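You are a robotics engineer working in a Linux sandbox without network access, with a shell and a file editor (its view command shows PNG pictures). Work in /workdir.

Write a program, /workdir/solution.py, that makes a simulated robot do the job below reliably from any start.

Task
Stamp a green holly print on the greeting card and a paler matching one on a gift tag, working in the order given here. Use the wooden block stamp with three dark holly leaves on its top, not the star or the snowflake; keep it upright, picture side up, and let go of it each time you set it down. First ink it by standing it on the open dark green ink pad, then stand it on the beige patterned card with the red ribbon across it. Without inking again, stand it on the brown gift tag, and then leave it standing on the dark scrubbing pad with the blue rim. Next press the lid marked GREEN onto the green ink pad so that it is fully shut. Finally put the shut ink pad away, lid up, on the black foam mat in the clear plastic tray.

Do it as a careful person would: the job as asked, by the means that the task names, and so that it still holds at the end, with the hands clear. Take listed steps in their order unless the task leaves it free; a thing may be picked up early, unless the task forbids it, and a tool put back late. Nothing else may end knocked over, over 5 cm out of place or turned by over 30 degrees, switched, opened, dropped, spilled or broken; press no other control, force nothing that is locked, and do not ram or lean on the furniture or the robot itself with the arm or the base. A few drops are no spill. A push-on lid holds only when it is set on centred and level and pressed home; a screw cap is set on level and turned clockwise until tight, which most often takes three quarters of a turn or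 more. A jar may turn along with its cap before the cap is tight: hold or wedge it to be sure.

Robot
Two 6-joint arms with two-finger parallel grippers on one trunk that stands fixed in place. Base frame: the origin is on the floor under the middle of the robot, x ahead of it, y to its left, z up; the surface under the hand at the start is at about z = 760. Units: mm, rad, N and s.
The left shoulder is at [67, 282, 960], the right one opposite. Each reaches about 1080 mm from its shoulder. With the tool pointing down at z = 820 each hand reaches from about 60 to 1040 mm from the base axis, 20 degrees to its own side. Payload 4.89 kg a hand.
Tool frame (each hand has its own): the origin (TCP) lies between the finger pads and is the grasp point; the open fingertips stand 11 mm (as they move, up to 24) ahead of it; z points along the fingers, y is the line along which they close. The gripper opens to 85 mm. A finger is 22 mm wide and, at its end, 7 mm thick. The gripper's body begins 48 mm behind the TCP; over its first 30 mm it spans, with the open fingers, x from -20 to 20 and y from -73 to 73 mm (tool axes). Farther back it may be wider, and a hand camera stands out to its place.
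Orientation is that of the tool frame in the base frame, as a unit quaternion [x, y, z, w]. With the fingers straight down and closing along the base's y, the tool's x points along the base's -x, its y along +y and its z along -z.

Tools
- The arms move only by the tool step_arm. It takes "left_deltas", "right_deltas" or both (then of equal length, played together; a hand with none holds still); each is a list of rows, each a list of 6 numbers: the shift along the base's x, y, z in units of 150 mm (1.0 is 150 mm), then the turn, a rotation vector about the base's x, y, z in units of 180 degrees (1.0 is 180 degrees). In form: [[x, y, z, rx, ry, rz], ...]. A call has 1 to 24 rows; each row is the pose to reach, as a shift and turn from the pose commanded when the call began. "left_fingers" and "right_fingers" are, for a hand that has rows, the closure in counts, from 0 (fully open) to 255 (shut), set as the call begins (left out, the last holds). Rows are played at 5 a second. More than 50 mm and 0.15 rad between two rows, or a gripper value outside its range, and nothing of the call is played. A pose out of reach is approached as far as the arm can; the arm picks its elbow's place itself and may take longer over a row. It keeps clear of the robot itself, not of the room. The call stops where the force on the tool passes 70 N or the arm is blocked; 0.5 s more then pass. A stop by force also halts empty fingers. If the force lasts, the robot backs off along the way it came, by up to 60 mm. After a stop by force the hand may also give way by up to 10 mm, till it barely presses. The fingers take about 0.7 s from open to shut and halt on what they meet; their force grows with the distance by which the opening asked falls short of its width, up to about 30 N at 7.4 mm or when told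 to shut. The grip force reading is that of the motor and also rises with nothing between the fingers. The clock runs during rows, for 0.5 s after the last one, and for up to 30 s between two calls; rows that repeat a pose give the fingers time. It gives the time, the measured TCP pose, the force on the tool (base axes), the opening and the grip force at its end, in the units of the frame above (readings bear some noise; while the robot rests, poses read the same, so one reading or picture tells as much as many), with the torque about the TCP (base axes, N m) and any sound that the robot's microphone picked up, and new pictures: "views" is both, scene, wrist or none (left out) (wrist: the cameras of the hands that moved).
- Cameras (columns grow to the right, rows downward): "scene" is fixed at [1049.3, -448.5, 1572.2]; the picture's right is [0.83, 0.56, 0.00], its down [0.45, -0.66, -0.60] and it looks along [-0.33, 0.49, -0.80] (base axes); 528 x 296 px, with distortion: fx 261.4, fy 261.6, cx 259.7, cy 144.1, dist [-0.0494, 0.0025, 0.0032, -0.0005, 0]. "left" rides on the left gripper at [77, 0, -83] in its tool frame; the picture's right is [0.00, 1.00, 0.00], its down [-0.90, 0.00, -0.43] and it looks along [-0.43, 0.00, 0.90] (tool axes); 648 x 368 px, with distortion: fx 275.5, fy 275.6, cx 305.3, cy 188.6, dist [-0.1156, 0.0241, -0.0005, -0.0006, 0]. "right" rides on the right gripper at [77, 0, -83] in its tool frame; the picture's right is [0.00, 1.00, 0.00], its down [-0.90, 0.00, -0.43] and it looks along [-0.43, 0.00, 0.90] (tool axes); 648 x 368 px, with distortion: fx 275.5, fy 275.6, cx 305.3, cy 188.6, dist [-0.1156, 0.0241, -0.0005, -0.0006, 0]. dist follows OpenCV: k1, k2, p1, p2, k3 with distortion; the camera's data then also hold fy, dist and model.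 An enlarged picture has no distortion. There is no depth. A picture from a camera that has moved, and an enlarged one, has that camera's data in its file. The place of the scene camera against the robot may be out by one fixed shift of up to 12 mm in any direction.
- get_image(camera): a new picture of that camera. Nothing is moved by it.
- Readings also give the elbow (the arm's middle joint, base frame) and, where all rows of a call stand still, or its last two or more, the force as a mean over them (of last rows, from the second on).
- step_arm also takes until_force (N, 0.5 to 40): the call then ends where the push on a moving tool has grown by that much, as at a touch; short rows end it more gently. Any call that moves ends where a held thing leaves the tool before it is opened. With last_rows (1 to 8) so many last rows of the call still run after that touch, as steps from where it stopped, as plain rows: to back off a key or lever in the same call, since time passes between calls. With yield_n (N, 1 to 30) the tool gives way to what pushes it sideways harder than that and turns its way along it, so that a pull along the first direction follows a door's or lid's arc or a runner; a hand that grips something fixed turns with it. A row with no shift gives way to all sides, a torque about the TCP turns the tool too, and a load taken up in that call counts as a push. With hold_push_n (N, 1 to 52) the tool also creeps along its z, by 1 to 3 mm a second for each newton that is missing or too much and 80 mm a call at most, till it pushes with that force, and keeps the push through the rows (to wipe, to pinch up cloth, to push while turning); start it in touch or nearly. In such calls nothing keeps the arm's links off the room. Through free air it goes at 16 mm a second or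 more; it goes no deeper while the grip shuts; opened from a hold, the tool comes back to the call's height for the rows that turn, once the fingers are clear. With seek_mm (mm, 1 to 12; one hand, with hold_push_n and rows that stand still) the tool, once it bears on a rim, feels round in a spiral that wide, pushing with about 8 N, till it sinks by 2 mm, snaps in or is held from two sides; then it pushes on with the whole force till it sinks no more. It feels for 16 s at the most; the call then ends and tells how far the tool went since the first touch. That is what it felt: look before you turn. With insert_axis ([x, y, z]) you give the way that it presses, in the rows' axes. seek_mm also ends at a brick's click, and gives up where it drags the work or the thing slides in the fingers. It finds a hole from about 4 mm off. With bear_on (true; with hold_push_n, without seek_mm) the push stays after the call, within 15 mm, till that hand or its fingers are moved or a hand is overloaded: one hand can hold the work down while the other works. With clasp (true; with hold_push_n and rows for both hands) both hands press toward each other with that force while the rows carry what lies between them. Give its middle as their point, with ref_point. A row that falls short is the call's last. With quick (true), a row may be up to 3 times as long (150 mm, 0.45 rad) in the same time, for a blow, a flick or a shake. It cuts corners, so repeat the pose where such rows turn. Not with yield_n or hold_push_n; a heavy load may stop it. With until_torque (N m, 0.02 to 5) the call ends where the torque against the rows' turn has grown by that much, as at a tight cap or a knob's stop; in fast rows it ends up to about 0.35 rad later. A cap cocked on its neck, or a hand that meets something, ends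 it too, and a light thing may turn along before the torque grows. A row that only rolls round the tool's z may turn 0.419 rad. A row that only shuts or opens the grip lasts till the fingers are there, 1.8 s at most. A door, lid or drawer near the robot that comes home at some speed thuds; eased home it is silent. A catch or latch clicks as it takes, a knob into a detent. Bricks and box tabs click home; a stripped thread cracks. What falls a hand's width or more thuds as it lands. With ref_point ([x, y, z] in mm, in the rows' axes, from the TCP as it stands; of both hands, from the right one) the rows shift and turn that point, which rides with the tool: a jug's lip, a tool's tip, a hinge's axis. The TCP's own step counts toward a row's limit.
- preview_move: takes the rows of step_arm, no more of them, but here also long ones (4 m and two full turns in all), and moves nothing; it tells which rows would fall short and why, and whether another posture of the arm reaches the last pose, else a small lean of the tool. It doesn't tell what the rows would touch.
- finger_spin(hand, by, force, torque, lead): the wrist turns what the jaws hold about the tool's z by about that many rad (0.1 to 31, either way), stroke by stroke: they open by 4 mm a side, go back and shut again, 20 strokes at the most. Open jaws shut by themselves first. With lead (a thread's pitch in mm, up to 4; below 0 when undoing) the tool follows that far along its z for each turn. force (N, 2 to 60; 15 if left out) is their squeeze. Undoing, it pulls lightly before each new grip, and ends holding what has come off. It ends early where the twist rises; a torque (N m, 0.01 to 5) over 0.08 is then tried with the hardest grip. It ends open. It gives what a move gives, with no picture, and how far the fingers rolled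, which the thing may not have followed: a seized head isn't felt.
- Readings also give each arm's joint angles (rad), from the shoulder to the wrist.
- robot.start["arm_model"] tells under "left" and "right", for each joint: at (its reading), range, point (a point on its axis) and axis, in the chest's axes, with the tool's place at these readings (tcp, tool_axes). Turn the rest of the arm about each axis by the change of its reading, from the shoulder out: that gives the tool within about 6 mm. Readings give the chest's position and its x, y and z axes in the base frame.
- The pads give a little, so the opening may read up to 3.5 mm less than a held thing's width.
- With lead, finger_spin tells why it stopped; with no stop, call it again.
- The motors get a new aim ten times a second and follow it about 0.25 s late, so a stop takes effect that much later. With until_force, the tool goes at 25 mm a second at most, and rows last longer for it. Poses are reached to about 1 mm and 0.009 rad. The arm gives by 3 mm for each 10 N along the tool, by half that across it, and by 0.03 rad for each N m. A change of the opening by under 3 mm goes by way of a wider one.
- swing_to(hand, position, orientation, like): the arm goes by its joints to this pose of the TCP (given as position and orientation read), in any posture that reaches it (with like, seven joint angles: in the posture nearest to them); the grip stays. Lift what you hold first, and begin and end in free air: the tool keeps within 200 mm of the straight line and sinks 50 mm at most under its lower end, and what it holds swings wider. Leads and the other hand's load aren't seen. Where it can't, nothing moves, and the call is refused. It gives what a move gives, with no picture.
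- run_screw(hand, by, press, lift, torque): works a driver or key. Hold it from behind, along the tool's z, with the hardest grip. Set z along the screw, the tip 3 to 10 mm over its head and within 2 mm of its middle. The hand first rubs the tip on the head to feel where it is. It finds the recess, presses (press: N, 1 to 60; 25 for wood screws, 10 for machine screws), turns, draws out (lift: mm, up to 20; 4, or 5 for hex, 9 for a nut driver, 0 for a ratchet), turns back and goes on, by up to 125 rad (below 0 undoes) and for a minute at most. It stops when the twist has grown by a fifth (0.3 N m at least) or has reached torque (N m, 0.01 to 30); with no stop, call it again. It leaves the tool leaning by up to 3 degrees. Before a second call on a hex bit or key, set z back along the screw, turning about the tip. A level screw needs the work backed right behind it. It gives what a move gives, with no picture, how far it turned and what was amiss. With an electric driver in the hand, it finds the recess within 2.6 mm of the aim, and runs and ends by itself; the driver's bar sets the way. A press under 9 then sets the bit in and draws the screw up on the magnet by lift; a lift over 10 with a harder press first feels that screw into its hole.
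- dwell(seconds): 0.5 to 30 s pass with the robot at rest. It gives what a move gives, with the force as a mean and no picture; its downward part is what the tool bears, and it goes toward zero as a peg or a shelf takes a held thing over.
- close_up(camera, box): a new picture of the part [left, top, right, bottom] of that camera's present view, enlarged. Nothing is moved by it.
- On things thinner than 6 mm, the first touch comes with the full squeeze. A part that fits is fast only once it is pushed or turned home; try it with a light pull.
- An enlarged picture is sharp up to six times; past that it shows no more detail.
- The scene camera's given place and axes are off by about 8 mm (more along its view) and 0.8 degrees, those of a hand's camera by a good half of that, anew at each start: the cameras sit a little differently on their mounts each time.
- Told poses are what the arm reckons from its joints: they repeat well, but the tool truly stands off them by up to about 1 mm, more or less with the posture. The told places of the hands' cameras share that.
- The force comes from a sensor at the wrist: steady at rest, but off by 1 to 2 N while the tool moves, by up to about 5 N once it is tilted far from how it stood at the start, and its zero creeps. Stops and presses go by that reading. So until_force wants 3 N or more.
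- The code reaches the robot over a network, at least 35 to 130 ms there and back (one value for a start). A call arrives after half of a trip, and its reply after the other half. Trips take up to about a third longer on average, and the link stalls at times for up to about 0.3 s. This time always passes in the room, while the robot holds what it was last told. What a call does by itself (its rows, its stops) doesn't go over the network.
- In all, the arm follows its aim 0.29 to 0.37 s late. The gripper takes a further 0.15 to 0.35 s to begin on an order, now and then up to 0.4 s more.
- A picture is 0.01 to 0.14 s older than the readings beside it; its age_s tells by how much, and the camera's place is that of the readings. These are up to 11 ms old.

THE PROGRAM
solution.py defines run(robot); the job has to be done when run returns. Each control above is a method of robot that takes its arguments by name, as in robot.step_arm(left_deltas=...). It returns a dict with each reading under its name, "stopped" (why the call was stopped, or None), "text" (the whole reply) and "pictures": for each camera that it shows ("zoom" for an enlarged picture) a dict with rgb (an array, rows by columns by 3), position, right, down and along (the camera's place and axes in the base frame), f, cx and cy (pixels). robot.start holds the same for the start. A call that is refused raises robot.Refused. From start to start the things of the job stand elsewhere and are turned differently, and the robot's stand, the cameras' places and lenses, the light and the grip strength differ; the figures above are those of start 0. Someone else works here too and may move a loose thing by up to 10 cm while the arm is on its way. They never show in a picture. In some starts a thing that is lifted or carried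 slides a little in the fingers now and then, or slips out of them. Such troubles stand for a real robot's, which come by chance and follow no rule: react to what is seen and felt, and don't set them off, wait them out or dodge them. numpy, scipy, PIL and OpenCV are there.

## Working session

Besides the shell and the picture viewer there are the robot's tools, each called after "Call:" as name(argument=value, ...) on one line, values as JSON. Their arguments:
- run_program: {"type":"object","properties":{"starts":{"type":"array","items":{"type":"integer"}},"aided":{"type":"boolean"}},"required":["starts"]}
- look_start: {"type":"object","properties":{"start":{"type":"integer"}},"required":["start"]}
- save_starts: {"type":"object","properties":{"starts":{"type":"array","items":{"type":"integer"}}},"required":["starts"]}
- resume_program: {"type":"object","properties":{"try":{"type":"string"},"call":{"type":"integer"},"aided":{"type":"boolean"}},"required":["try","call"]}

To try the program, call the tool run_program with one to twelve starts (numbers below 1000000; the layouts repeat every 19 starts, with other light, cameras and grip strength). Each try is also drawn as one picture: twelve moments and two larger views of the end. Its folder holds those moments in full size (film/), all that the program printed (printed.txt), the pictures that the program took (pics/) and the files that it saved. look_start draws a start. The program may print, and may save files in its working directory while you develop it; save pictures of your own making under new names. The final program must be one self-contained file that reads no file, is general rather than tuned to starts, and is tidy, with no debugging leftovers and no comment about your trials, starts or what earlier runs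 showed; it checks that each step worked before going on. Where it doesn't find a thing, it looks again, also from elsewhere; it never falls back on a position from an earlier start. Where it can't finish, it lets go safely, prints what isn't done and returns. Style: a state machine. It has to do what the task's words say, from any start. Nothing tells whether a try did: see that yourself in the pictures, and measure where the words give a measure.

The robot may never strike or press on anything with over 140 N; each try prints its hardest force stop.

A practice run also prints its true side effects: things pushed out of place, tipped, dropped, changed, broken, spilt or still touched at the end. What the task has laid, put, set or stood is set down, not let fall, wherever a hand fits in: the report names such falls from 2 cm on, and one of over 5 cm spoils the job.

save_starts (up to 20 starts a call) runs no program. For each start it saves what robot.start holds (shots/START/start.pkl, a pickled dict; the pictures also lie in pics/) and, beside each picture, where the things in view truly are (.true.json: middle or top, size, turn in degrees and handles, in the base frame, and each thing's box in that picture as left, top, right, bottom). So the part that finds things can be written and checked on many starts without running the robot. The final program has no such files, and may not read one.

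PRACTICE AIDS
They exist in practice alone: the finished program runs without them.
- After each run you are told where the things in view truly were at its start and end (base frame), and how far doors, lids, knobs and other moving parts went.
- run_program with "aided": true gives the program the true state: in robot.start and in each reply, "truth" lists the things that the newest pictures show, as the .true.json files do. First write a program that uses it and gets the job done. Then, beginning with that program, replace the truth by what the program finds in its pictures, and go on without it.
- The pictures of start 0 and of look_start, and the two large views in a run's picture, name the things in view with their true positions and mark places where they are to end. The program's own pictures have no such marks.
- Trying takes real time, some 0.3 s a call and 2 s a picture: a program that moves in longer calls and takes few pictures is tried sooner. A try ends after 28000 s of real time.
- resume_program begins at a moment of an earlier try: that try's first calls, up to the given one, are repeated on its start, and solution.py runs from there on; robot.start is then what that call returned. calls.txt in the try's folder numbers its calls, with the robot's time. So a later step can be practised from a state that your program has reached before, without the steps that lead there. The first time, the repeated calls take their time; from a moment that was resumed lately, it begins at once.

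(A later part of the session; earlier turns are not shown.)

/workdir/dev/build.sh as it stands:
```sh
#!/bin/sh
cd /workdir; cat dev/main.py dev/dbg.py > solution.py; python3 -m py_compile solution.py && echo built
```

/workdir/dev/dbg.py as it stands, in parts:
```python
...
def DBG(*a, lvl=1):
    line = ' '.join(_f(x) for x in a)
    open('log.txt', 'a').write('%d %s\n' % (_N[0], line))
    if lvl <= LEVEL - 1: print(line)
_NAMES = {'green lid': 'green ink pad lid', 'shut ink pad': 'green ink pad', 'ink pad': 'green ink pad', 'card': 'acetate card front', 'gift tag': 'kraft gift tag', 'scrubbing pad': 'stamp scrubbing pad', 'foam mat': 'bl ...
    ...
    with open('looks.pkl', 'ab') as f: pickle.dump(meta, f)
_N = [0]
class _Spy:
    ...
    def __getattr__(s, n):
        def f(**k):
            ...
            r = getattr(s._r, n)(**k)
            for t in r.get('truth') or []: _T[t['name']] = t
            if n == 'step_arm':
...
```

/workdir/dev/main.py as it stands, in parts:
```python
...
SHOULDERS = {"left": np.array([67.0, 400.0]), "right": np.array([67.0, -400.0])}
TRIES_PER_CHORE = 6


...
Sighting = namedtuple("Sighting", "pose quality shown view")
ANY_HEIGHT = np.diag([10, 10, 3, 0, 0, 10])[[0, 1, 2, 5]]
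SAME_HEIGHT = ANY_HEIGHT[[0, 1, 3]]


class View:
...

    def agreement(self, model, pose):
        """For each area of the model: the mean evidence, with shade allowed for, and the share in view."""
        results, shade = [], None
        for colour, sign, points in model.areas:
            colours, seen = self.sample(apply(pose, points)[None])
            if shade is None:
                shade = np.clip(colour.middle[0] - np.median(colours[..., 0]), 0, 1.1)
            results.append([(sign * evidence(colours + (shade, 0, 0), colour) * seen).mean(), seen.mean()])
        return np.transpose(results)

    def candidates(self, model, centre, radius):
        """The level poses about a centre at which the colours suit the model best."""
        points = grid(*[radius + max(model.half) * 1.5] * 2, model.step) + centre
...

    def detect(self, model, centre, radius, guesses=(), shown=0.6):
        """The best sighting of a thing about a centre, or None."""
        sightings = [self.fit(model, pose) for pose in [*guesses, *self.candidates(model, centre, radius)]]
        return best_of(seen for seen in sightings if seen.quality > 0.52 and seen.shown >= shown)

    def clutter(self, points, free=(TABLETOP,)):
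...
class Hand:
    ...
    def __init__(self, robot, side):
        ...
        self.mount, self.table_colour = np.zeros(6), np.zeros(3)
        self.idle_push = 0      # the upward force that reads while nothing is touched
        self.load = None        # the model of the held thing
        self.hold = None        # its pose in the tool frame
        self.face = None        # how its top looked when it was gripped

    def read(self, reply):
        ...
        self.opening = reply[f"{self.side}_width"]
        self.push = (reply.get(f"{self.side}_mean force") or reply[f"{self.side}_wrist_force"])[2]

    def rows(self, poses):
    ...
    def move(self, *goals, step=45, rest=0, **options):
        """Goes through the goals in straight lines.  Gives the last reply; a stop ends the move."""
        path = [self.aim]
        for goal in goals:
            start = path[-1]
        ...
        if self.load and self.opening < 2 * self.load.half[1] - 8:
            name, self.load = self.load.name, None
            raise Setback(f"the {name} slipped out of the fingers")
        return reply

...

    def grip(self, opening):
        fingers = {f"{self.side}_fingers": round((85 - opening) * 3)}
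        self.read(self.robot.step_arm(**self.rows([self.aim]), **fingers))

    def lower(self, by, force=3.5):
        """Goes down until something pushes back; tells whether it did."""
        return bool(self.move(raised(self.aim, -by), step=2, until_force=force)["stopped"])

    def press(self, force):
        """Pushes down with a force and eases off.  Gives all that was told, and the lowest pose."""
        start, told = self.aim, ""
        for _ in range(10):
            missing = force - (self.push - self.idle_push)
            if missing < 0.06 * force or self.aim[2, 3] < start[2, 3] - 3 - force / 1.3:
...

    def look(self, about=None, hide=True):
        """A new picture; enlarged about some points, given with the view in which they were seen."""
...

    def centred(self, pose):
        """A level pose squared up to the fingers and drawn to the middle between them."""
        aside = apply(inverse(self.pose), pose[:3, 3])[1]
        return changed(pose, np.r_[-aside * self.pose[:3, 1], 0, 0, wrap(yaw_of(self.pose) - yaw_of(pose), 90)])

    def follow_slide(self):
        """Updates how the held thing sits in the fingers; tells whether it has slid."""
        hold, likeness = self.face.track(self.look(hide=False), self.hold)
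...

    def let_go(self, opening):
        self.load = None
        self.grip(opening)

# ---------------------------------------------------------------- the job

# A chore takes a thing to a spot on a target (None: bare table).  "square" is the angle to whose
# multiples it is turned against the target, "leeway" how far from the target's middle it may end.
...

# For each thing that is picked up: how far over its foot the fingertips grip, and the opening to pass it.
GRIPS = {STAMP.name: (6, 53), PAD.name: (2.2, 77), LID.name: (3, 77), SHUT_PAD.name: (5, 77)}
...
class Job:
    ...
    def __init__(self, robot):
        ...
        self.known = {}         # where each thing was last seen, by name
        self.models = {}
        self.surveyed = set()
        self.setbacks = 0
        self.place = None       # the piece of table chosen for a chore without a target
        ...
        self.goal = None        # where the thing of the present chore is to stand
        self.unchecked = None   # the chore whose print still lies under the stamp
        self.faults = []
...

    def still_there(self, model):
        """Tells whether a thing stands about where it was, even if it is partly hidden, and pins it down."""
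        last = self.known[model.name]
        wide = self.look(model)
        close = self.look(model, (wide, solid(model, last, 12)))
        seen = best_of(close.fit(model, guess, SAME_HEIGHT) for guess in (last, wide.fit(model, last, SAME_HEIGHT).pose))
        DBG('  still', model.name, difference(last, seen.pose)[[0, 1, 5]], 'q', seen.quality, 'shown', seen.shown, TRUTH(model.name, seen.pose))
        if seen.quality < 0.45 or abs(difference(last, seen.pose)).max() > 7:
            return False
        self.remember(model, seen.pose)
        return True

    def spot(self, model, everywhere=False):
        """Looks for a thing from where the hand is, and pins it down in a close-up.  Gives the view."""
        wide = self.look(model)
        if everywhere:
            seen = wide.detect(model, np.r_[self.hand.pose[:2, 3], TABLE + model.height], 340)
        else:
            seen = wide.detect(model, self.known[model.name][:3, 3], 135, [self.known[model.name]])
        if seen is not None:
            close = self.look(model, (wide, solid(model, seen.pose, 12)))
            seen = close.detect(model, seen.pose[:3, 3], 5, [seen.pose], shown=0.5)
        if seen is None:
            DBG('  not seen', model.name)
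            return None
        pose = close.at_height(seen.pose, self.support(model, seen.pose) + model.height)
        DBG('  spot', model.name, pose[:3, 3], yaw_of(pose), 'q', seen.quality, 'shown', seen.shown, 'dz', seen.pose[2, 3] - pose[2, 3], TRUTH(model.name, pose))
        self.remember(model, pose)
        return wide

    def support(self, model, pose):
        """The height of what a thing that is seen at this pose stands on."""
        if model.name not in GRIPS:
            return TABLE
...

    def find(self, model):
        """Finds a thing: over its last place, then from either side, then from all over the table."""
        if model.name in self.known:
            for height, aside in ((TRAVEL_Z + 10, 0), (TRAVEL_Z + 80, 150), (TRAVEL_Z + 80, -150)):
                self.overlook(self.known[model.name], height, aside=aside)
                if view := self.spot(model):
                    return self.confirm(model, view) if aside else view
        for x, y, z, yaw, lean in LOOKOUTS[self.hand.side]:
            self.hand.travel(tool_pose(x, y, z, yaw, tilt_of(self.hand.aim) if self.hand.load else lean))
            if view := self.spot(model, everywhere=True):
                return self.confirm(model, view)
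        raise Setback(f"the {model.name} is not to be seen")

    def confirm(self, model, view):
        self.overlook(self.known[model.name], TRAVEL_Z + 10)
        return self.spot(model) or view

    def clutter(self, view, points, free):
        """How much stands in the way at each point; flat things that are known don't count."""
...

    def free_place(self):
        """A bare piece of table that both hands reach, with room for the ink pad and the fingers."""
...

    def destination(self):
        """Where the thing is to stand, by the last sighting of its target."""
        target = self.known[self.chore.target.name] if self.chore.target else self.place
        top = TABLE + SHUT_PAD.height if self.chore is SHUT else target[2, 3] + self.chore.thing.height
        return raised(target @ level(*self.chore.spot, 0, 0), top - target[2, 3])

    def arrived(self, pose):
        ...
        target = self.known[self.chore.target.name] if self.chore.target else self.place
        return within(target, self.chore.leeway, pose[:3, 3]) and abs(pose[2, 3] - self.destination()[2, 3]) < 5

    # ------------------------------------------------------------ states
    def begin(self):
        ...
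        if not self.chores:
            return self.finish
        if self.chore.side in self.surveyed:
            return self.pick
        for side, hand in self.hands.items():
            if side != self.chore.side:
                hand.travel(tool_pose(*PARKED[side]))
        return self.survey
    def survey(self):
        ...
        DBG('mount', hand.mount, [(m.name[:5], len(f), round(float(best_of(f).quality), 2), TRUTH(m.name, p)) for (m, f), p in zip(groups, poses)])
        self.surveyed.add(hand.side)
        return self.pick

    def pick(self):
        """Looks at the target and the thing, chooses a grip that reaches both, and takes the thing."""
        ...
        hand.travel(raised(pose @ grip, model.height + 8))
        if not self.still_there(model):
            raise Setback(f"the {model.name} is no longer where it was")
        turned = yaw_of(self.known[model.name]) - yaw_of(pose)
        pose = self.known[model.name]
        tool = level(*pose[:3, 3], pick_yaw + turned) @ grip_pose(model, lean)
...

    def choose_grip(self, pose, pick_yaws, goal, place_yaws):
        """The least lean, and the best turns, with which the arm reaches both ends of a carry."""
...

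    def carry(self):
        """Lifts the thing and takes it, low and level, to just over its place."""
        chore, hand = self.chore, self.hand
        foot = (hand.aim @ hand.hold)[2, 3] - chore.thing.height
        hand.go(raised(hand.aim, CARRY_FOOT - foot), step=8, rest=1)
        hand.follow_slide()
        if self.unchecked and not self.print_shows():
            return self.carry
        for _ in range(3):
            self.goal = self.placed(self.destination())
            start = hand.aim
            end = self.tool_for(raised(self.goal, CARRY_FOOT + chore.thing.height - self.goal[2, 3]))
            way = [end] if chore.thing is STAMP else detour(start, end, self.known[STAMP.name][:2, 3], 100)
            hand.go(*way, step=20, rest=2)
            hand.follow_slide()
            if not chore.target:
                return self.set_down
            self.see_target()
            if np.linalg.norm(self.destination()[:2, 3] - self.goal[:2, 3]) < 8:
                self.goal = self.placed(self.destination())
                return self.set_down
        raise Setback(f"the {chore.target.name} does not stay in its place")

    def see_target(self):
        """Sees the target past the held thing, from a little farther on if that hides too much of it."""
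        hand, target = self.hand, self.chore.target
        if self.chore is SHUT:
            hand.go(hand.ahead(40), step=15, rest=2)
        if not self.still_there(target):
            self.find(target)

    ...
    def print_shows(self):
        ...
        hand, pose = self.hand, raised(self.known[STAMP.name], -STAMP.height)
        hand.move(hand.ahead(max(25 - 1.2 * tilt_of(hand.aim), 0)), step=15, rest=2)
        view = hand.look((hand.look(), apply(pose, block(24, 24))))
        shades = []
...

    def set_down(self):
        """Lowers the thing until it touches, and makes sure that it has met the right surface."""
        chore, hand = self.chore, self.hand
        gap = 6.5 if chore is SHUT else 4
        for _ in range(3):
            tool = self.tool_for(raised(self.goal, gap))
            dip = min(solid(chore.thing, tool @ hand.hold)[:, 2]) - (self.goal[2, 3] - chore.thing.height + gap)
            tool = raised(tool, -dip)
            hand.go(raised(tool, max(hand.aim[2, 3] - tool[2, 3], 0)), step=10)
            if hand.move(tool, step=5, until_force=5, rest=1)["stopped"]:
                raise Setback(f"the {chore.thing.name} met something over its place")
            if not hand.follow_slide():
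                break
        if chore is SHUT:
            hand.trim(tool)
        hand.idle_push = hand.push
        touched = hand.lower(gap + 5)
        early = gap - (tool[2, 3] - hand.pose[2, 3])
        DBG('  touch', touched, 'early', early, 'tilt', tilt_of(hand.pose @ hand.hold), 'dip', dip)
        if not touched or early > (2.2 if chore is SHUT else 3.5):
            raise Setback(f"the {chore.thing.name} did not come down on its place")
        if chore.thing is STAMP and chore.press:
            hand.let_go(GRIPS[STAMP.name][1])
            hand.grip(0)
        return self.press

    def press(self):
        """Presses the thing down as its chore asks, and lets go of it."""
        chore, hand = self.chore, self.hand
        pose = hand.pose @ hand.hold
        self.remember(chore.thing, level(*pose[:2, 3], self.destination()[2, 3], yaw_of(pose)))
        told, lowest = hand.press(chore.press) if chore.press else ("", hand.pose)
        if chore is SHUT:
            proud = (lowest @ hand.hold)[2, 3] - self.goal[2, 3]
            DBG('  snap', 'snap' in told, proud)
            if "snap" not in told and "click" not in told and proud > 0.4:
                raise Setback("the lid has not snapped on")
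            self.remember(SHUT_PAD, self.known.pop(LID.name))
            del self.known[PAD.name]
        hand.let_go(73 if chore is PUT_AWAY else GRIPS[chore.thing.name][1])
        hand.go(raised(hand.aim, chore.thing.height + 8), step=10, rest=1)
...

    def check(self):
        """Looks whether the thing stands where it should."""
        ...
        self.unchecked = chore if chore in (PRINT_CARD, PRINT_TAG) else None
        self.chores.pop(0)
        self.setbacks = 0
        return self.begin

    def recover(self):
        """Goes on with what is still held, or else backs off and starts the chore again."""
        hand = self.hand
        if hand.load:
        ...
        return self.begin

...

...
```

View /workdir/view/a.png

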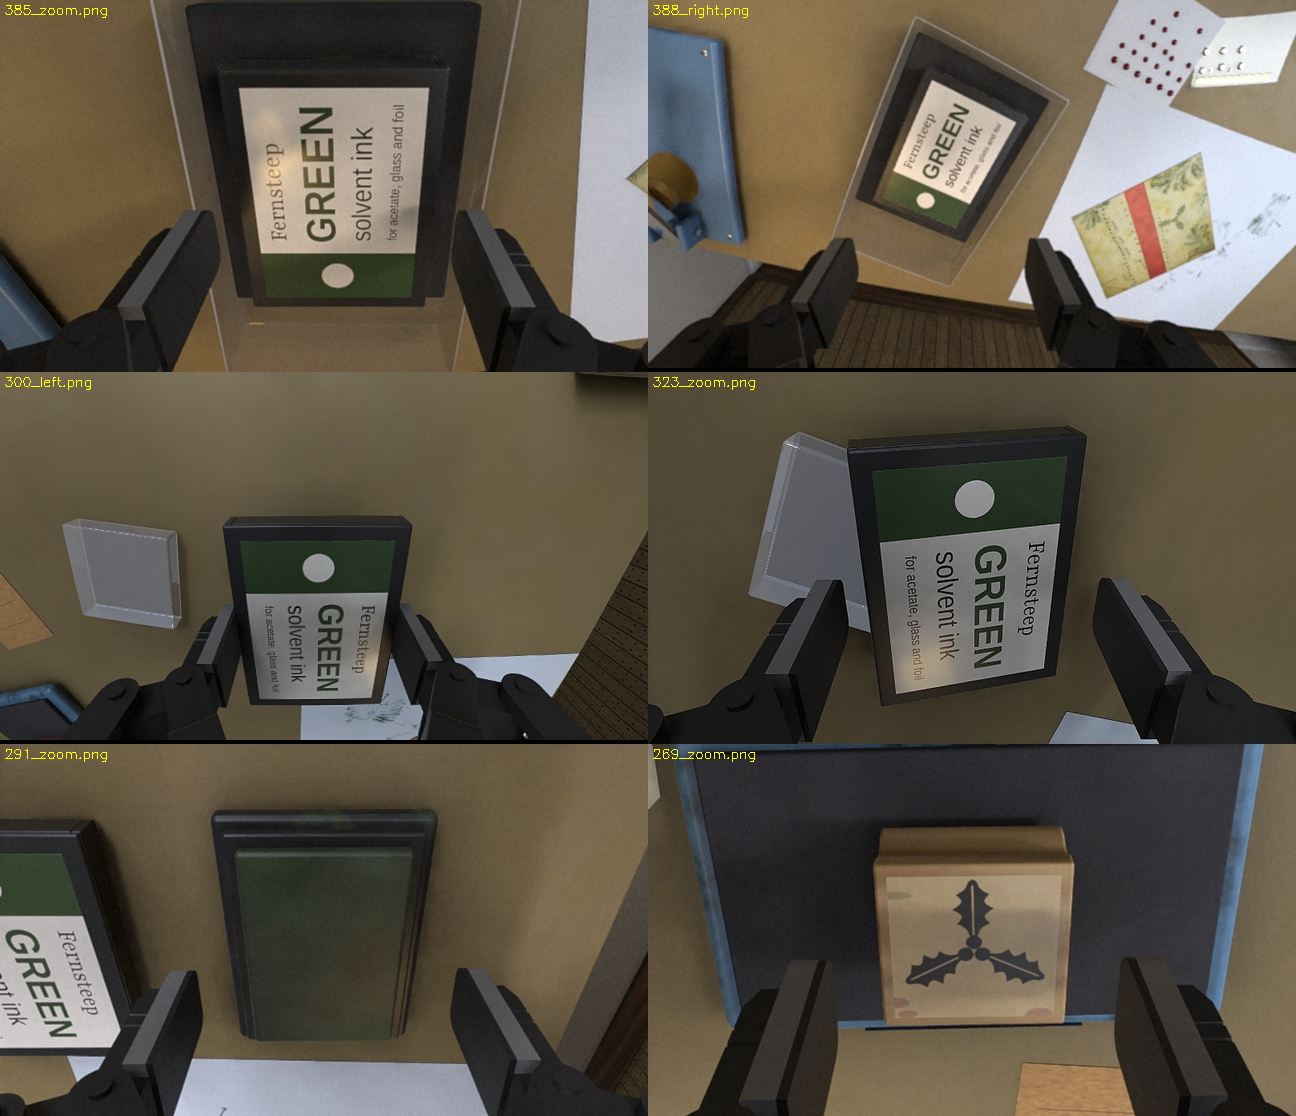

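```bash
cd /workdir; python3 - <<'E'
s=open('dev/main.py').read()
def rep(a,b,n=1):
    global s
    assert s.count(a)>=1,a
    s=s.replace(a,b)
def cut(a,b,new):
    global s
    i=s.index(a); j=s.index(b,i); s=s[:i]+new+s[j:]

rep('''ANY_HEIGHT = np.diag([10, 10, 3, 0, 0, 10])[[0, 1, 2, 5]]
SAME_HEIGHT = ANY_HEIGHT[[0, 1, 3]]
''','''ANY_POSE = np.diag([10, 10, 3, 4, 4, 10])
ANY_HEIGHT, SAME_HEIGHT = ANY_POSE[[0, 1, 2, 5]], ANY_POSE[[0, 1, 5]]
''')
cut("    def agreement(self","    def candidates(",'''    def agreement(self, model, pose):
        """For each area of the model: the mean evidence, with shade and glare allowed for, and the share in view."""
        results, cast = [], None
        for colour, sign, points in model.areas:
            colours, seen = self.sample(apply(pose, points)[None])
            if cast is None:
                found = np.median(colours[seen], axis=0) if seen.any() else colour.middle
                cast = np.clip(np.subtract(colour.middle, found), (0, -0.08, -0.15), (1.1, 0.08, 0.15))
            results.append([(sign * evidence(colours + cast, colour) * seen).mean(), seen.mean()])
        return np.transpose(results)

''')
cut("    def grip(self, opening):","    def look(self, about",'''    def grip(self, opening):
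        if abs(opening - self.opening) > 2:
            fingers = {f"{self.side}_fingers": round((85 - opening) * 3)}
            self.read(self.robot.step_arm(**self.rows([self.aim]), **fingers))

    def press(self, force, gap=0):
        """Goes down by a gap and on till the push has grown to a force, then eases off.  Gives the reply."""
        reply = self.move(raised(self.aim, -gap - 3 - force / 1.1), step=1, until_force=force)
        if not reply["stopped"]:
            self.move(raised(self.aim, self.pose[2, 3] - self.aim[2, 3]))
        return reply

''')
rep('''        self.idle_push = 0      # the upward force that reads while nothing is touched
''','')
rep('''        self.push = (reply.get(f"{self.side}_mean force") or reply[f"{self.side}_wrist_force"])[2]
''','')
cut("    def centred(self, pose):","    def follow_slide(",'''    def centred(self, pose):
        """A thing's pose once the fingers have squared it up and drawn it to their middle."""
        hold = inverse(self.pose) @ pose
        across = max(np.vstack([hold[:3, :2].T, -hold[:3, :2].T]), key=lambda axis: axis[1])
        return self.pose @ changed(hold, np.r_[0, -hold[1, 3], 0, np.degrees(np.cross(across, (0, 1, 0)))])

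''')
cut("# A chore takes a thing","# For each thing that is picked up",'''# A chore takes a thing to a spot on a target (None: bare table) and presses it down with a force.
# "square" is the angle to whose multiples it is turned against the target (None: any turn will do),
# and "leeway" is how far from the target's middle it may end.
Chore = namedtuple("Chore", "text side thing target spot square force leeway")
INK = Chore("ink the stamp", "left", STAMP, PAD, (0, 0), None, 11, (22, 9))
PRINT_CARD = Chore("stamp the card", "left", STAMP, CARD, (3, -26), None, 8, (40, 41))
PRINT_TAG = Chore("stamp the gift tag", "left", STAMP, TAG, (0, 0), 90, 11, (9, 26))
SCRUB = Chore("stand the stamp on the scrubbing pad", "left", STAMP, SCRUBBER, (0, 0), 90, TOUCH, (40, 18))
FETCH_PAD = Chore("bring the ink pad within reach of both hands", "left", PAD, None, (0, 0), None, TOUCH, (25, 25))
LAY_LID = Chore("lay the lid flat", "left", LID, None, (0, 0), None, TOUCH, (25, 25))
SHUT = Chore("press the lid onto the ink pad", "left", LID, PAD, (0, 0), 180, 17, (3, 3))
PUT_AWAY = Chore("put the ink pad on the foam mat", "right", SHUT_PAD, MAT, (0, 0), 180, TOUCH, (15, 12))

# Where the lid is tried, about the middle of the pad, if it keeps coming down on the rim.
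LID_OFFSETS = [(0, 0), (0, 0), (1.2, 0), (-1.2, 0), (0, 1.2), (0, -1.2)]

''')
rep("TRIES_PER_CHORE = 6\n","TOUCH = 3.5                  # the push, in N, by which a touch is felt\nTRIES_PER_CHORE = 8\n")
rep('''        self.models = {}
''','''        self.models = {}
        self.views = {}         # the last picture in which each thing was seen from above
''')
rep('''        self.unchecked = None ''','''        self.rim_touches = 0
        self.unchecked = None ''')
cut("    def still_there(self, model):","    def support(self",'''    def still_there(self, model):
        """Tells whether a thing stands about where it was, even if it is partly hidden, and pins it down."""
        last = self.known[model.name]
        motions = ANY_POSE if tilt_of(last) > 1 else SAME_HEIGHT
        wide = self.look(model)
        close = self.look(model, (wide, solid(model, last, 12)))
        seen = best_of(close.fit(model, guess, motions) for guess in (last, wide.fit(model, last, motions).pose))
        DBG('  still', model.name, difference(last, seen.pose)[[0, 1, 5]], 'q', seen.quality, 'shown', seen.shown, 'tilt', tilt_of(seen.pose), TRUTH(model.name, seen.pose))
        if seen.quality < 0.35 or abs(difference(last, seen.pose)).max() > 7:
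            return False
        self.remember(model, seen.pose)
        return True

    def spot(self, model, everywhere=False):
        """Looks for a thing from where the hand is, pins it down in a close-up and tells whether it did."""
        wide = self.look(model)
        if everywhere:
            seen = wide.detect(model, np.r_[self.hand.pose[:2, 3], TABLE + model.height], 340)
        else:
            seen = wide.detect(model, self.known[model.name][:3, 3], 135, [self.known[model.name]])
        if seen is not None:
            close = self.look(model, (wide, solid(model, seen.pose, 12)))
            seen = close.detect(model, seen.pose[:3, 3], 5, [seen.pose], shown=0.5)
        if seen is None:
            DBG('  not seen', model.name)
            return False
        pose = seen.pose if tilt_of(seen.pose) > 1 else close.at_height(seen.pose, self.support(model, seen.pose) + model.height)
        DBG('  spot', model.name, pose[:3, 3], yaw_of(pose), 'q', seen.quality, 'shown', seen.shown, 'dz', seen.pose[2, 3] - pose[2, 3], 'tilt', tilt_of(pose), TRUTH(model.name, pose))
        self.remember(model, pose)
        self.views[model.name] = wide
        return True

''')
rep('''        sightings = [self.fit(model, pose) for pose in [*guesses, *self.candidates(model, centre, radius)]]
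        return best_of(seen for seen in sightings if seen.quality > 0.52 and seen.shown >= shown)
''','''        poses = [level(*guess[:3, 3], yaw_of(guess)) for guess in guesses] + self.candidates(model, centre, radius)
        best = best_of(seen for seen in (self.fit(model, pose) for pose in poses) if seen.shown >= shown)
        if best and may_lean and best.quality > 0.1:
            leaning = self.fit(model, self.fit(model, best.pose, ANY_POSE).pose, ANY_POSE)
            DBG('   lean?', model.name, best.quality, leaning.quality, tilt_of(leaning.pose), lvl=3)
            if tilt_of(leaning.pose) > 3.5 and leaning.quality > best.quality + 0.04:
                best = leaning
        return best if best and best.quality > 0.52 else None
''')
rep("def detect(self, model, centre, radius, guesses=(), shown=0.6):","def detect(self, model, centre, radius, guesses=(), shown=0.6, may_lean=False):")
rep('''        wide = self.look(model)
        if everywhere:
            seen = wide.detect(model, np.r_[self.hand.pose[:2, 3], TABLE + model.height], 340)
        else:
            seen = wide.detect(model, self.known[model.name][:3, 3], 135, [self.known[model.name]])
''','''        wide, may_lean = self.look(model), model.name in self.dropped
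        if everywhere:
            seen = wide.detect(model, np.r_[self.hand.pose[:2, 3], TABLE + model.height], 340, may_lean=may_lean)
        else:
            last = self.known[model.name]
            seen = wide.detect(model, last[:3, 3], 135, [last], may_lean=may_lean)
''')
rep("[seen.pose], shown=0.5)","[seen.pose], 0.5, may_lean)")
rep('''        self.surveyed = set()
''','''        self.surveyed = set()   # the hands that have looked over the table
        self.dropped = set()    # the things that may not stand level
''')
cut("    def find(self, model):","    def clutter(self, view, points, free):",'''    def find(self, model):
        """Finds a thing: over its last place, then from either side, then from all over the table."""
        if model.name in self.known:
            for height, aside in ((TRAVEL_Z + 10, 0), (TRAVEL_Z + 80, 150), (TRAVEL_Z + 80, -150)):
                self.overlook(self.known[model.name], height, aside=aside)
                if self.spot(model):
                    return self.look_closer(model) if aside else None
        for x, y, z, yaw, lean in LOOKOUTS[self.hand.side]:
            self.hand.travel(tool_pose(x, y, z, yaw, tilt_of(self.hand.aim) if self.hand.load else lean))
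            if self.spot(model, everywhere=True):
                return self.look_closer(model)
        raise Setback(f"the {model.name} is not to be seen")

    def look_closer(self, model):
        self.overlook(self.known[model.name], TRAVEL_Z + 10)
        self.spot(model)

''')
cut("    def free_place(self):","    def destination(self):",'''    def free_place(self, model):
        """A bare piece of table near a thing that both hands reach, with room for the thing and the fingers."""
        hand = self.hand
        points = grid(180, 200, 3) + (540, 60, TABLE)
        maps = []
        for lookout in LOOKOUTS[hand.side][1::-1]:
            hand.travel(tool_pose(*lookout))
            self.views[None] = hand.look()
            maps.append(self.views[None].clutter(points))
        bare = (np.min(maps, axis=0) == 0) & (np.max(maps, axis=0) < 1)
        for other, pose in self.others(model):
            bare &= ~within(pose, other.half, points)
        bare = cv2.morphologyEx(bare.astype(np.uint8), cv2.MORPH_CLOSE, np.ones((2, 2), np.uint8))
        room = 3 * cv2.distanceTransform(np.pad(bare, 1), cv2.DIST_L2, 5)[1:-1, 1:-1]
        score = np.minimum(room, 80) - 0.03 * np.linalg.norm(points - self.known[model.name][:3, 3], axis=2)
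        best = np.unravel_index(score.argmax(), score.shape)
        DBG('  free', points[best], room[best])
        if room[best] < 62:
            raise Setback(f"there is no room on the table for the {model.name}")
        return level(*points[best], 0)

''')
rep('''        top = TABLE + SHUT_PAD.height if self.chore is SHUT else target[2, 3] + self.chore.thing.height
        return raised(target @ level(*self.chore.spot, 0, 0), top - target[2, 3])
''','''        if self.chore is SHUT:
            return target @ level(*LID_OFFSETS[self.rim_touches % len(LID_OFFSETS)], SHUT_PAD.height - PAD.height, 0)
        return target @ level(*self.chore.spot, self.chore.thing.height, 0)
''')
rep('''        return within(target, self.chore.leeway, pose[:3, 3]) and abs(pose[2, 3] - self.destination()[2, 3]) < 5
''','''        height = pose[2, 3] - self.destination()[2, 3]
        return within(target, self.chore.leeway, pose[:3, 3]) and abs(height) < 5 and tilt_of(pose) < 4
''')
rep('''            return self.finish
        if self.chore.side in self.surveyed:
            return self.pick
''','''            return self.finish
        if self.chore is PRINT_TAG and not self.setbacks:
            return self.pick    # the ink dries, so nothing that is known is looked for again
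        if self.chore.side in self.surveyed:
            return self.prepare
''')
rep('''        self.surveyed.add(hand.side)
        return self.pick
''','''        self.surveyed.add(hand.side)
        return self.prepare
''')
cut("    def pick(self):","    def choose_grip(",'''    def prepare(self):
        """Looks from above at the place and the thing of the chore."""
        chore = self.chore
        self.hand.grip(85)
        if chore is PRINT_CARD:
            self.find(TAG)
        if not chore.target:
            self.place = self.free_place(chore.thing)
        elif chore.thing.name not in self.dropped:
            self.find(chore.target)
        self.find(chore.thing)
        pose = self.known[chore.thing.name]
        self.views[chore.thing.name].hide([solid(chore.thing, pose, 1)])
        if chore is SHUT and tilt_of(pose) > 1:
            self.chores.insert(0, LAY_LID)
            return self.prepare
        if chore.force == TOUCH and chore.target and self.arrived(pose):
            return self.check
        return self.pick

    def pick(self):
        """Chooses a grip that reaches both the thing and its place, and takes the thing."""
        chore, hand = self.chore, self.hand
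        model, pose = chore.thing, self.known[chore.thing.name]
        stay = model is STAMP and self.arrived(pose)
        goal = pose if stay else self.destination()
        place_yaws = self.azimuths(self.views[chore.target and chore.target.name], model, goal, chore.square)
        over_it = chore is PRINT_TAG and not self.setbacks
        if over_it:
            pick_yaws = [yaw_of(hand.aim) + wrap(yaw_of(pose) - yaw_of(hand.aim), 90)]
        else:
            pick_yaws = self.azimuths(self.views[model.name], model, pose, 90 if model is STAMP else 180)
        lean, pick_yaw, self.place_yaw = self.choose_grip(pose, pick_yaws, goal, place_yaws)
        DBG(chore.text, 'lean', lean, 'yaws', wrap(pick_yaw), wrap(self.place_yaw))
        grip = level(0, 0, 0, pick_yaw - yaw_of(pose)) @ grip_pose(model, lean)
        if not over_it:
            hand.grip(GRIPS[model.name][1])
            hand.travel(pose @ raised(grip, model.height + 8))
            if not self.still_there(model):
                raise Setback(f"the {model.name} is no longer where it was")
            pose = self.known[model.name]
        if hand.move(pose @ raised(grip, model.height + 2), pose @ grip, step=5, until_force=6, rest=1)["stopped"]:
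            if hand.pose[2, 3] > (pose @ grip)[2, 3] + 3:
                raise Setback(f"a finger met something on the way to the {model.name}")
        hand.take_hold(model, pose)
        self.unsure = tilt_of(pose) > 1
        if PAD.name in self.known and chore is PRINT_CARD and within(self.known[PAD.name], INK.leeway, pose[:3, 3]):
            for _ in range(2):
                hand.press(INK.force)
        return self.press if stay else self.carry

''')
cut("    def carry(self):","    def see_target(self):",'''    def carry(self):
        """Lifts the thing and takes it, low and level, to just over its place."""
        chore, hand = self.chore, self.hand
        lift = max(CARRY_FOOT - solid(chore.thing, hand.aim @ hand.hold)[:, 2].min(), 0)
        past_print = max(25 - 1.2 * tilt_of(hand.aim), 0) if self.unchecked else 0
        hand.move(raised(hand.aim, lift), raised(hand.ahead(past_print), lift), step=15, rest=1)
        hand.follow_slide()
        if self.unchecked and not self.print_shows():
            return self.carry
        for _ in range(3):
            self.goal = self.placed(self.destination())
            end = self.tool_for(raised(self.goal, CARRY_FOOT + chore.thing.height - self.goal[2, 3]))
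            way = [end] if chore.thing is STAMP else detour(hand.aim, end, self.known[STAMP.name][:2, 3], 100)
            hand.go(*way, step=35, rest=2)
            hand.follow_slide()
            if not chore.target:
                return self.set_down
            self.see_target()
            if np.linalg.norm(self.destination()[:2, 3] - self.goal[:2, 3]) < 8:
                self.goal = self.placed(self.destination())
                return self.set_down
        raise Setback(f"the {chore.target.name} does not stay in its place")

''')
rep('''        hand.move(hand.ahead(max(25 - 1.2 * tilt_of(hand.aim), 0)), step=15, rest=2)
''','')
cut("    def set_down(self):","    def check(self):",'''    def set_down(self):
        """Brings the thing to just over its place, and makes up for any slide in the fingers."""
        chore, hand = self.chore, self.hand
        guard = {} if chore.thing is STAMP else {"until_force": 5}
        for _ in range(3):
            tool = self.tool_for(raised(self.goal, HOVER))
            dip = solid(chore.thing, tool @ hand.hold)[:, 2].min() - (self.goal[2, 3] - chore.thing.height + HOVER)
            tool = raised(tool, -dip)
            if hand.move(raised(tool, max(hand.aim[2, 3] - tool[2, 3], 0)), tool, step=20, rest=1, **guard)["stopped"]:
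                raise Setback(f"the {chore.thing.name} met something over its place")
            if not hand.follow_slide():
                break
        return self.shut if chore is SHUT else self.press

    def press(self):
        """Presses the thing down as its chore asks, and lets go of it."""
        chore, hand = self.chore, self.hand
        top = self.destination()[2, 3]
        if chore.force > TOUCH and (self.unsure or tilt_of(hand.pose @ hand.hold) > 1.2):
            hand.press(TOUCH, HOVER)
            hand.grip(GRIPS[chore.thing.name][1])
            hand.grip(0)
        hand.press(chore.force, (hand.pose @ hand.hold)[2, 3] - top)
        pose = hand.pose @ hand.hold
        DBG('  pressed', chore.text, 'early', pose[2, 3] - top, 'tilt', tilt_of(pose))
        if abs(pose[2, 3] - top) > 5:
            raise Setback(f"the {chore.thing.name} did not come down on its place")
        self.remember(chore.thing, level(*pose[:2, 3], top, yaw_of(pose)))
        self.let_go(73 if chore is PUT_AWAY else GRIPS[chore.thing.name][1])
        return self.check

    def shut(self):
        """Feels the lid into its seat and presses it home, with the fingertips if the grip does not do it."""
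        hand = self.hand
        hand.trim(hand.aim)
        hand.press(TOUCH, HOVER)
        pose = hand.pose @ hand.hold
        DBG('  touch early', pose[2, 3] - self.goal[2, 3], TRUTH(LID.name, pose))
        if pose[2, 3] > self.goal[2, 3] + 2.2:
            self.rim_touches += 1
            raise Setback("the lid came down on the rim of the ink pad")
        told = hand.press(SHUT.force)["text"]
        DBG('  snap', 'snap' in told, (hand.pose @ hand.hold)[2, 3] - self.goal[2, 3])
        pose = level(*pose[:2, 3], self.goal[2, 3], yaw_of(pose))
        self.remember(LID, pose)
        self.let_go(GRIPS[LID.name][1])
        if "snap" not in told:
            hand.go(raised(hand.aim, 20))
            hand.grip(0)
            hand.go(tool_pose(*pose[:2, 3], pose[2, 3] + fingertip(0) + HOVER, yaw_of(hand.aim)))
            told = hand.press(30, HOVER)["text"]
            DBG('  top press', 'snap' in told, hand.pose[2, 3] - fingertip(0) - self.goal[2, 3])
            hand.go(raised(hand.aim, 20))
            hand.grip(GRIPS[LID.name][1])
        if "snap" not in told:
            self.dropped.add(LID.name)
            raise Setback("the lid has not snapped on")
        self.remember(SHUT_PAD, pose)
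        del self.known[LID.name], self.known[PAD.name]
        return self.check

    def let_go(self, opening):
        hand = self.hand
        hand.load = None
        hand.grip(opening)
        hand.go(raised(hand.aim, self.chore.thing.height + 8), step=20, rest=1)

''')
cut("    def let_go(self, opening):\n        self.load = None","\n# ---------------------------------------------------------------- the job","")
rep("TOUCH = 3.5 ","HOVER = 6                    # a thing is looked at once more this far over its place\nTOUCH = 3.5 ")
rep('''        self.rim_touches = 0
''','''        self.unsure = False     # whether the held thing was picked up from a slant
        self.rim_touches = 0
''')
rep('''        if not self.still_there(model):
            self.find(model)
''','''        if not self.still_there(model):
            self.dropped.add(model.name)
            self.find(model)
''')
rep('''        self.chores.pop(0)
''','''        self.dropped.discard(model.name)
        self.chores.pop(0)
''')
cut("    def recover(self):","    def finish(self):",'''    def recover(self):
        """Goes on with what is still held, or else backs off and starts the chore again."""
        chore, hand = self.chore, self.hand
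        if hand.load:
            return self.carry
        if hand.lost_at is not None:
            self.remember(chore.thing, level(*hand.lost_at[:2, 3], TABLE + chore.thing.height, 0))
            self.dropped.add(chore.thing.name)
            hand.lost_at = self.unchecked = None
            if chore is PRINT_CARD:
                self.chores.insert(0, INK)
        hand.grip(min(max(hand.opening + 10, GRIPS[chore.thing.name][1]), 85))
        hand.move(raised(hand.aim, 25), step=10)
        return self.begin

    def give_up(self):
        """Sets down what is held where it is."""
        hand = self.hand
        if hand.load:
            hand.load = None
            hand.press(TOUCH, hand.pose[2, 3] - TABLE)
        hand.grip(min(hand.opening + 12, 85))
        return self.finish

''')
rep('''            name, self.load = self.load.name, None
''','''            name, self.load = self.load.name, None
            self.lost_at = changed(self.pose, difference(self.pose, begun) * min(0.5, 60 / (1 + np.linalg.norm(begun[:3, 3] - self.pose[:3, 3]))))
''')
rep('''        path = [self.aim]
''','''        begun, path = self.pose, [self.aim]
''')
rep('''        self.face = None ''','''        self.lost_at = None     # about where it slipped out
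        self.face = None ''')
open('dev/main.py','w').write(s)
d=open('dev/dbg.py').read()
d=d.replace("open('log.txt', 'a').write('%d %s\\n' % (_N[0], line))","open('log.txt', 'a').write('%d %s%s\\n' % (_N[0], line, ' t=%.1f' % _N[1] if a[0] in ('  pressed', 'carry') else ''))").replace("_N = [0]","_N = [0, 0]").replace("            for t in r.get('truth')","            _N[1] = r.get('time', _N[1])\n            for t in r.get('truth')")
open('dev/dbg.py','w').write(d)
E
sed -i 's/\\|^\[0-9\]\* carry//; s/\\|^\[0-9\]\* pick/\\|^[0-9]* pick\\|^[0-9]* prepare\\|^[0-9]* shut/' dev/lg.sh; dev/build.sh
```

```text
built
```

Call:
run_program(starts=[2,5,19], aided=true)

```text
start 2: the program ran to its end; ended at 360 s after 368 calls; force stops 0; side effects: clear tray was pushed out of place; clear tray is still touched; picture: runs/021_start2/film.png
truly, at the start (base frame, mm): holly stamp middle [742.0, 306.0, 772.0], turned 120.0 degrees; green ink pad middle [897.0, 201.0, 768.0], turned 89.0 degrees; acetate card front middle [845.0, -32.0, 761.0], turned -137.0 degrees; kraft gift tag middle [516.0, 201.0, 760.0], turned -82.0 degrees; stamp scrubbing pad middle [594.0, 92.0, 767.0], turned 8.0 degrees; black foam stamping mat middle [805.0, -235.0, 770.0], turned -103.0 degrees; felt ink blender middle [532.0, 400.0, 793.0], turned -90.0 degrees; snowflake stamp middle [400.0, 400.0, 772.0], turned -90.0 degrees; star stamp middle [400.0, 300.0, 772.0], turned -90.0 degrees; eraser middle [530.0, 490.0, 766.0], turned -70.0 degrees; cream gift tag middle [535.0, -90.0, 760.0], turned 7.0 degrees; stamping platform lid middle [680.0, 440.0, 780.0], turned to -0.2 degrees (shut 0.0, open 115.0); greeting cling stamp middle [675.0, 440.0,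 775.0], turned -90.0 degrees; pearl sticker sheet middle [699.0, -108.0, 760.0], turned -100.0 degrees; square stamp block middle [640.0, 215.0, 766.0], turned -99.0 degrees; stamping platform middle [680.0, 440.0, 772.0], turned -90.0 degrees
truly, at the end (base frame, mm): holly stamp middle [593.0, 92.0, 787.0], turned -173.0 degrees; green ink pad middle [443.0, 99.0, 768.0], turned 141.0 degrees; acetate card front middle [845.0, -32.0, 761.0], turned -137.0 degrees; kraft gift tag middle [515.0, 201.0, 760.0], turned -82.0 degrees; stamp scrubbing pad middle [594.0, 92.0, 767.0], turned 8.0 degrees; black foam stamping mat middle [805.0, -236.0, 936.0], turned -103.0 degrees; green ink pad lid middle [801.0, -234.0, 948.0], turned 166.0 degrees; clear plastic tray middle [820.0, -239.0, 941.0], turned -104.0 degrees; red pearl sticker middle [717.0, -133.0, 762.0], turned -90.0 degrees; red pearl sticker middle [718.0, -122.0, 762.0], turned -90.0 degrees; red pearl sticker middle [721.0, -112.0, 762.0], turned -90.0 degrees; red pearl sticker middle [723.0, -101.0, 762.0], turned -90.0 degrees; red pearl sticker middle [724.0, -90.0, 762.0], turned -90.0 degrees; pearl sticker sheet middle [700.0, -108.0, 760.0], turned -100.0 degrees; red pearl sticker middle [726.0, -80.0, 762.0], turned -90.0 degrees; seal press lever middle [852.0, -455.0, 830.0], turned to 24.0 degrees (shut 24.0, open 0.0)
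truly, parts that move: stamping platform lid turns from 0 (shut) to 115 (open) degrees: -0.2 at the start, -0.2 to -0.2 on the way, -0.2 at the end; stamp cleaner pump slides from 0 (shut) to 6 (open) mm: -0 at the start, -0 to -0 on the way, -0 at the end; heat tool switch slides from 0 (shut) to 8 (open) mm: 0 at the start, 0 to 0 on the way, 0 at the end; seal press lever turns from 24 (shut) to 0 (open) degrees: 24 at the start, 24 to 24 on the way, 24 at the end
Setback: the shut ink pad did not come down on its place
Setback: the shut ink pad did not come down on its place
Setback: the shut ink pad did not come down on its place
Setback: the shut ink pad did not come down on its place
Setback: the shut ink pad did not come down on its place
Setback: the shut ink pad did not come down on its place
Setback: the shut ink pad did not come down on its place
Setback: the shut ink pad did not come down on its place
Not done: put the ink pad on the foam mat

start 5: the program ran to its end; ended at 472 s after 454 calls; force stops 0; side effects: none; picture: runs/021_start5/film.png
truly, at the start (base frame, mm): holly stamp middle [641.0, 241.0, 772.0], turned 107.0 degrees; green ink pad middle [916.0, 194.0, 768.0], turned -53.0 degrees; acetate card front middle [895.0, -82.0, 761.0], turned -137.0 degrees; kraft gift tag middle [573.0, 147.0, 760.0], turned 19.0 degrees; stamp scrubbing pad middle [569.0, -11.0, 767.0], turned -74.0 degrees; black foam stamping mat middle [855.0, -285.0, 770.0], turned -103.0 degrees; stamping platform lid middle [730.0, 390.0, 780.0], turned to -0.2 degrees (shut 0.0, open 115.0); greeting cling stamp middle [725.0, 390.0, 775.0], turned -90.0 degrees; stamping platform middle [730.0, 390.0, 772.0], turned -90.0 degrees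; felt ink blender middle [582.0, 350.0, 793.0], turned -90.0 degrees; square stamp block middle [690.0, 165.0, 766.0], turned -99.0 degrees; embossing machine crank middle [775.0, 556.0, 906.0], turned to 0.0 degrees (shut 0.0, open 360.0); green ink pad lid middle [800.0, 160.0, 766.0], turned -90.0 degrees; scalloped stamp block middle [430.0, -150.0, 772.0], turned -90.0 degrees; eraser middle [580.0, 440.0, 766.0], turned -70.0 degrees; cream gift tag middle [585.0, -140.0, 760.0], turned 7.0 degrees
truly, at the end (base frame, mm): holly stamp middle [568.0, -11.0, 787.0], turned 105.0 degrees; green ink pad middle [852.0, -288.0, 784.0], turned -15.0 degrees; acetate card front middle [895.0, -82.0, 761.0], turned -137.0 degrees; kraft gift tag middle [554.0, 140.0, 760.0], turned 20.0 degrees; stamp scrubbing pad middle [569.0, -11.0, 767.0], turned -74.0 degrees; black foam stamping mat middle [855.0, -287.0, 770.0], turned -103.0 degrees; green ink pad lid middle [852.0, -288.0, 789.0], turned -15.0 degrees; clear plastic tray middle [870.0, -290.0, 775.0], turned -104.0 degrees; red pearl sticker middle [766.0, -183.0, 762.0], turned -90.0 degrees; red pearl sticker middle [768.0, -173.0, 762.0], turned -90.0 degrees; red pearl sticker middle [771.0, -162.0, 762.0], turned -90.0 degrees; red pearl sticker middle [772.0, -151.0, 762.0], turned -90.0 degrees; red pearl sticker middle [774.0, -141.0, 762.0], turned -90.0 degrees; pearl sticker sheet middle [749.0, -158.0, 760.0], turned -100.0 degrees; seal press lever middle [902.0, -505.0, 830.0], turned to 24.0 degrees (shut 24.0, open 0.0); red pearl sticker middle [776.0, -130.0, 762.0], turned -90.0 degrees
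truly, parts that move: stamping platform lid turns from 0 (shut) to 115 (open) degrees: -0.2 at the start, -0.2 to -0.2 on the way, -0.2 at the end; embossing machine crank turns from 0 (shut) to 360 (open) degrees: 0 at the start, 0 to 0 on the way, 0 at the end; stamp cleaner pump slides from 0 (shut) to 6 (open) mm: -0 at the start, -0 to -0 on the way, -0 at the end; seal press lever turns from 24 (shut) to 0 (open) degrees: 24 at the start, 24 to 24 on the way, 24 at the end
Setback: the green lid slipped out of the fingers
Setback: the green lid is no longer where it was
Setback: the green lid is no longer where it was
Setback: the green lid is no longer where it was
Setback: the fingers did not close on the green lid
Setback: the shut ink pad slipped out of the fingers
Setback: the shut ink pad slipped out of the fingers

start 19: the program ran to its end; ended at 432 s after 354 calls; force stops 0; side effects: none; picture: runs/021_start19/film.png
truly, at the start (base frame, mm): holly stamp middle [638.0, 332.0, 772.0], turned -83.0 degrees; green ink pad middle [955.0, 214.0, 768.0], turned -90.0 degrees; acetate card front middle [945.0, -32.0, 761.0], turned -137.0 degrees; kraft gift tag middle [755.0, 89.0, 760.0], turned -88.0 degrees; stamp scrubbing pad middle [651.0, 35.0, 767.0], turned 100.0 degrees; black foam stamping mat middle [905.0, -235.0, 770.0], turned -103.0 degrees; felt ink blender middle [632.0, 400.0, 793.0], turned -90.0 degrees; scalloped stamp block middle [480.0, -100.0, 772.0], turned -90.0 degrees; square stamp block middle [740.0, 215.0, 766.0], turned -99.0 degrees; star stamp middle [500.0, 300.0, 772.0], turned -90.0 degrees; cream gift tag middle [635.0, -90.0, 760.0], turned 7.0 degrees; snowflake stamp middle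 [500.0, 400.0, 772.0], turned -90.0 degrees; stamping platform lid middle [780.0, 440.0, 780.0], turned to -0.2 degrees (shut 0.0, open 115.0); greeting cling stamp middle [775.0, 440.0, 775.0], turned -90.0 degrees; eraser middle [630.0, 490.0, 766.0], turned -70.0 degrees; stamping platform middle [780.0, 440.0, 772.0], turned -90.0 degrees
truly, at the end (base frame, mm): holly stamp middle [651.0, 35.0, 787.0], turned 10.0 degrees; green ink pad middle [607.0, 183.0, 768.0], turned -22.0 degrees; acetate card front middle [945.0, -31.0, 761.0], turned -137.0 degrees; kraft gift tag middle [759.0, 92.0, 760.0], turned -88.0 degrees; stamp scrubbing pad middle [651.0, 35.0, 767.0], turned 100.0 degrees; black foam stamping mat middle [905.0, -235.0, 770.0], turned -103.0 degrees; pearl sticker sheet middle [800.0, -108.0, 760.0], turned -100.0 degrees; cream gift tag middle [635.0, -90.0, 760.0], turned 7.0 degrees; silver gem sticker middle [792.0, -67.0, 761.0], turned 10.0 degrees; silver gem sticker middle [788.0, -54.0, 761.0], turned 30.0 degrees; silver gem sticker middle [805.0, -63.0, 761.0], turned -90.0 degrees; silver gem sticker middle [784.0, -40.0, 761.0], turned 50.0 degrees; silver gem sticker middle [798.0, -49.0, 761.0], turned -50.0 degrees; gem sticker sheet middle [785.0, -38.0, 760.0], turned -72.0 degrees; silver gem sticker middle [793.0, -34.0, 761.0], turned -10.0 degrees; gold border sticker middle [803.0, -34.0, 761.0], turned -72.0 degrees
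truly, parts that move: stamping platform lid turns from 0 (shut) to 115 (open) degrees: -0.2 at the start, -0.2 to -0.2 on the way, -0.2 at the end; heat tool switch slides from 0 (shut) to 8 (open) mm: 0 at the start, 0 to 0 on the way, 0 at the end; stamp cleaner pump slides from 0 (shut) to 6 (open) mm: -0 at the start, -0 to -0 on the way, -0 at the end
Setback: the holly stamp is no longer where it was
Setback: too little of the job is to be seen
Setback: too little of the job is to be seen
Setback: too little of the job is to be seen
Setback: too little of the job is to be seen
Setback: too little of the job is to be seen
Setback: too little of the job is to be seen
Setback: too little of the job is to be seen
Setback: too little of the job is to be seen
Not done: put the ink pad on the foam mat
```

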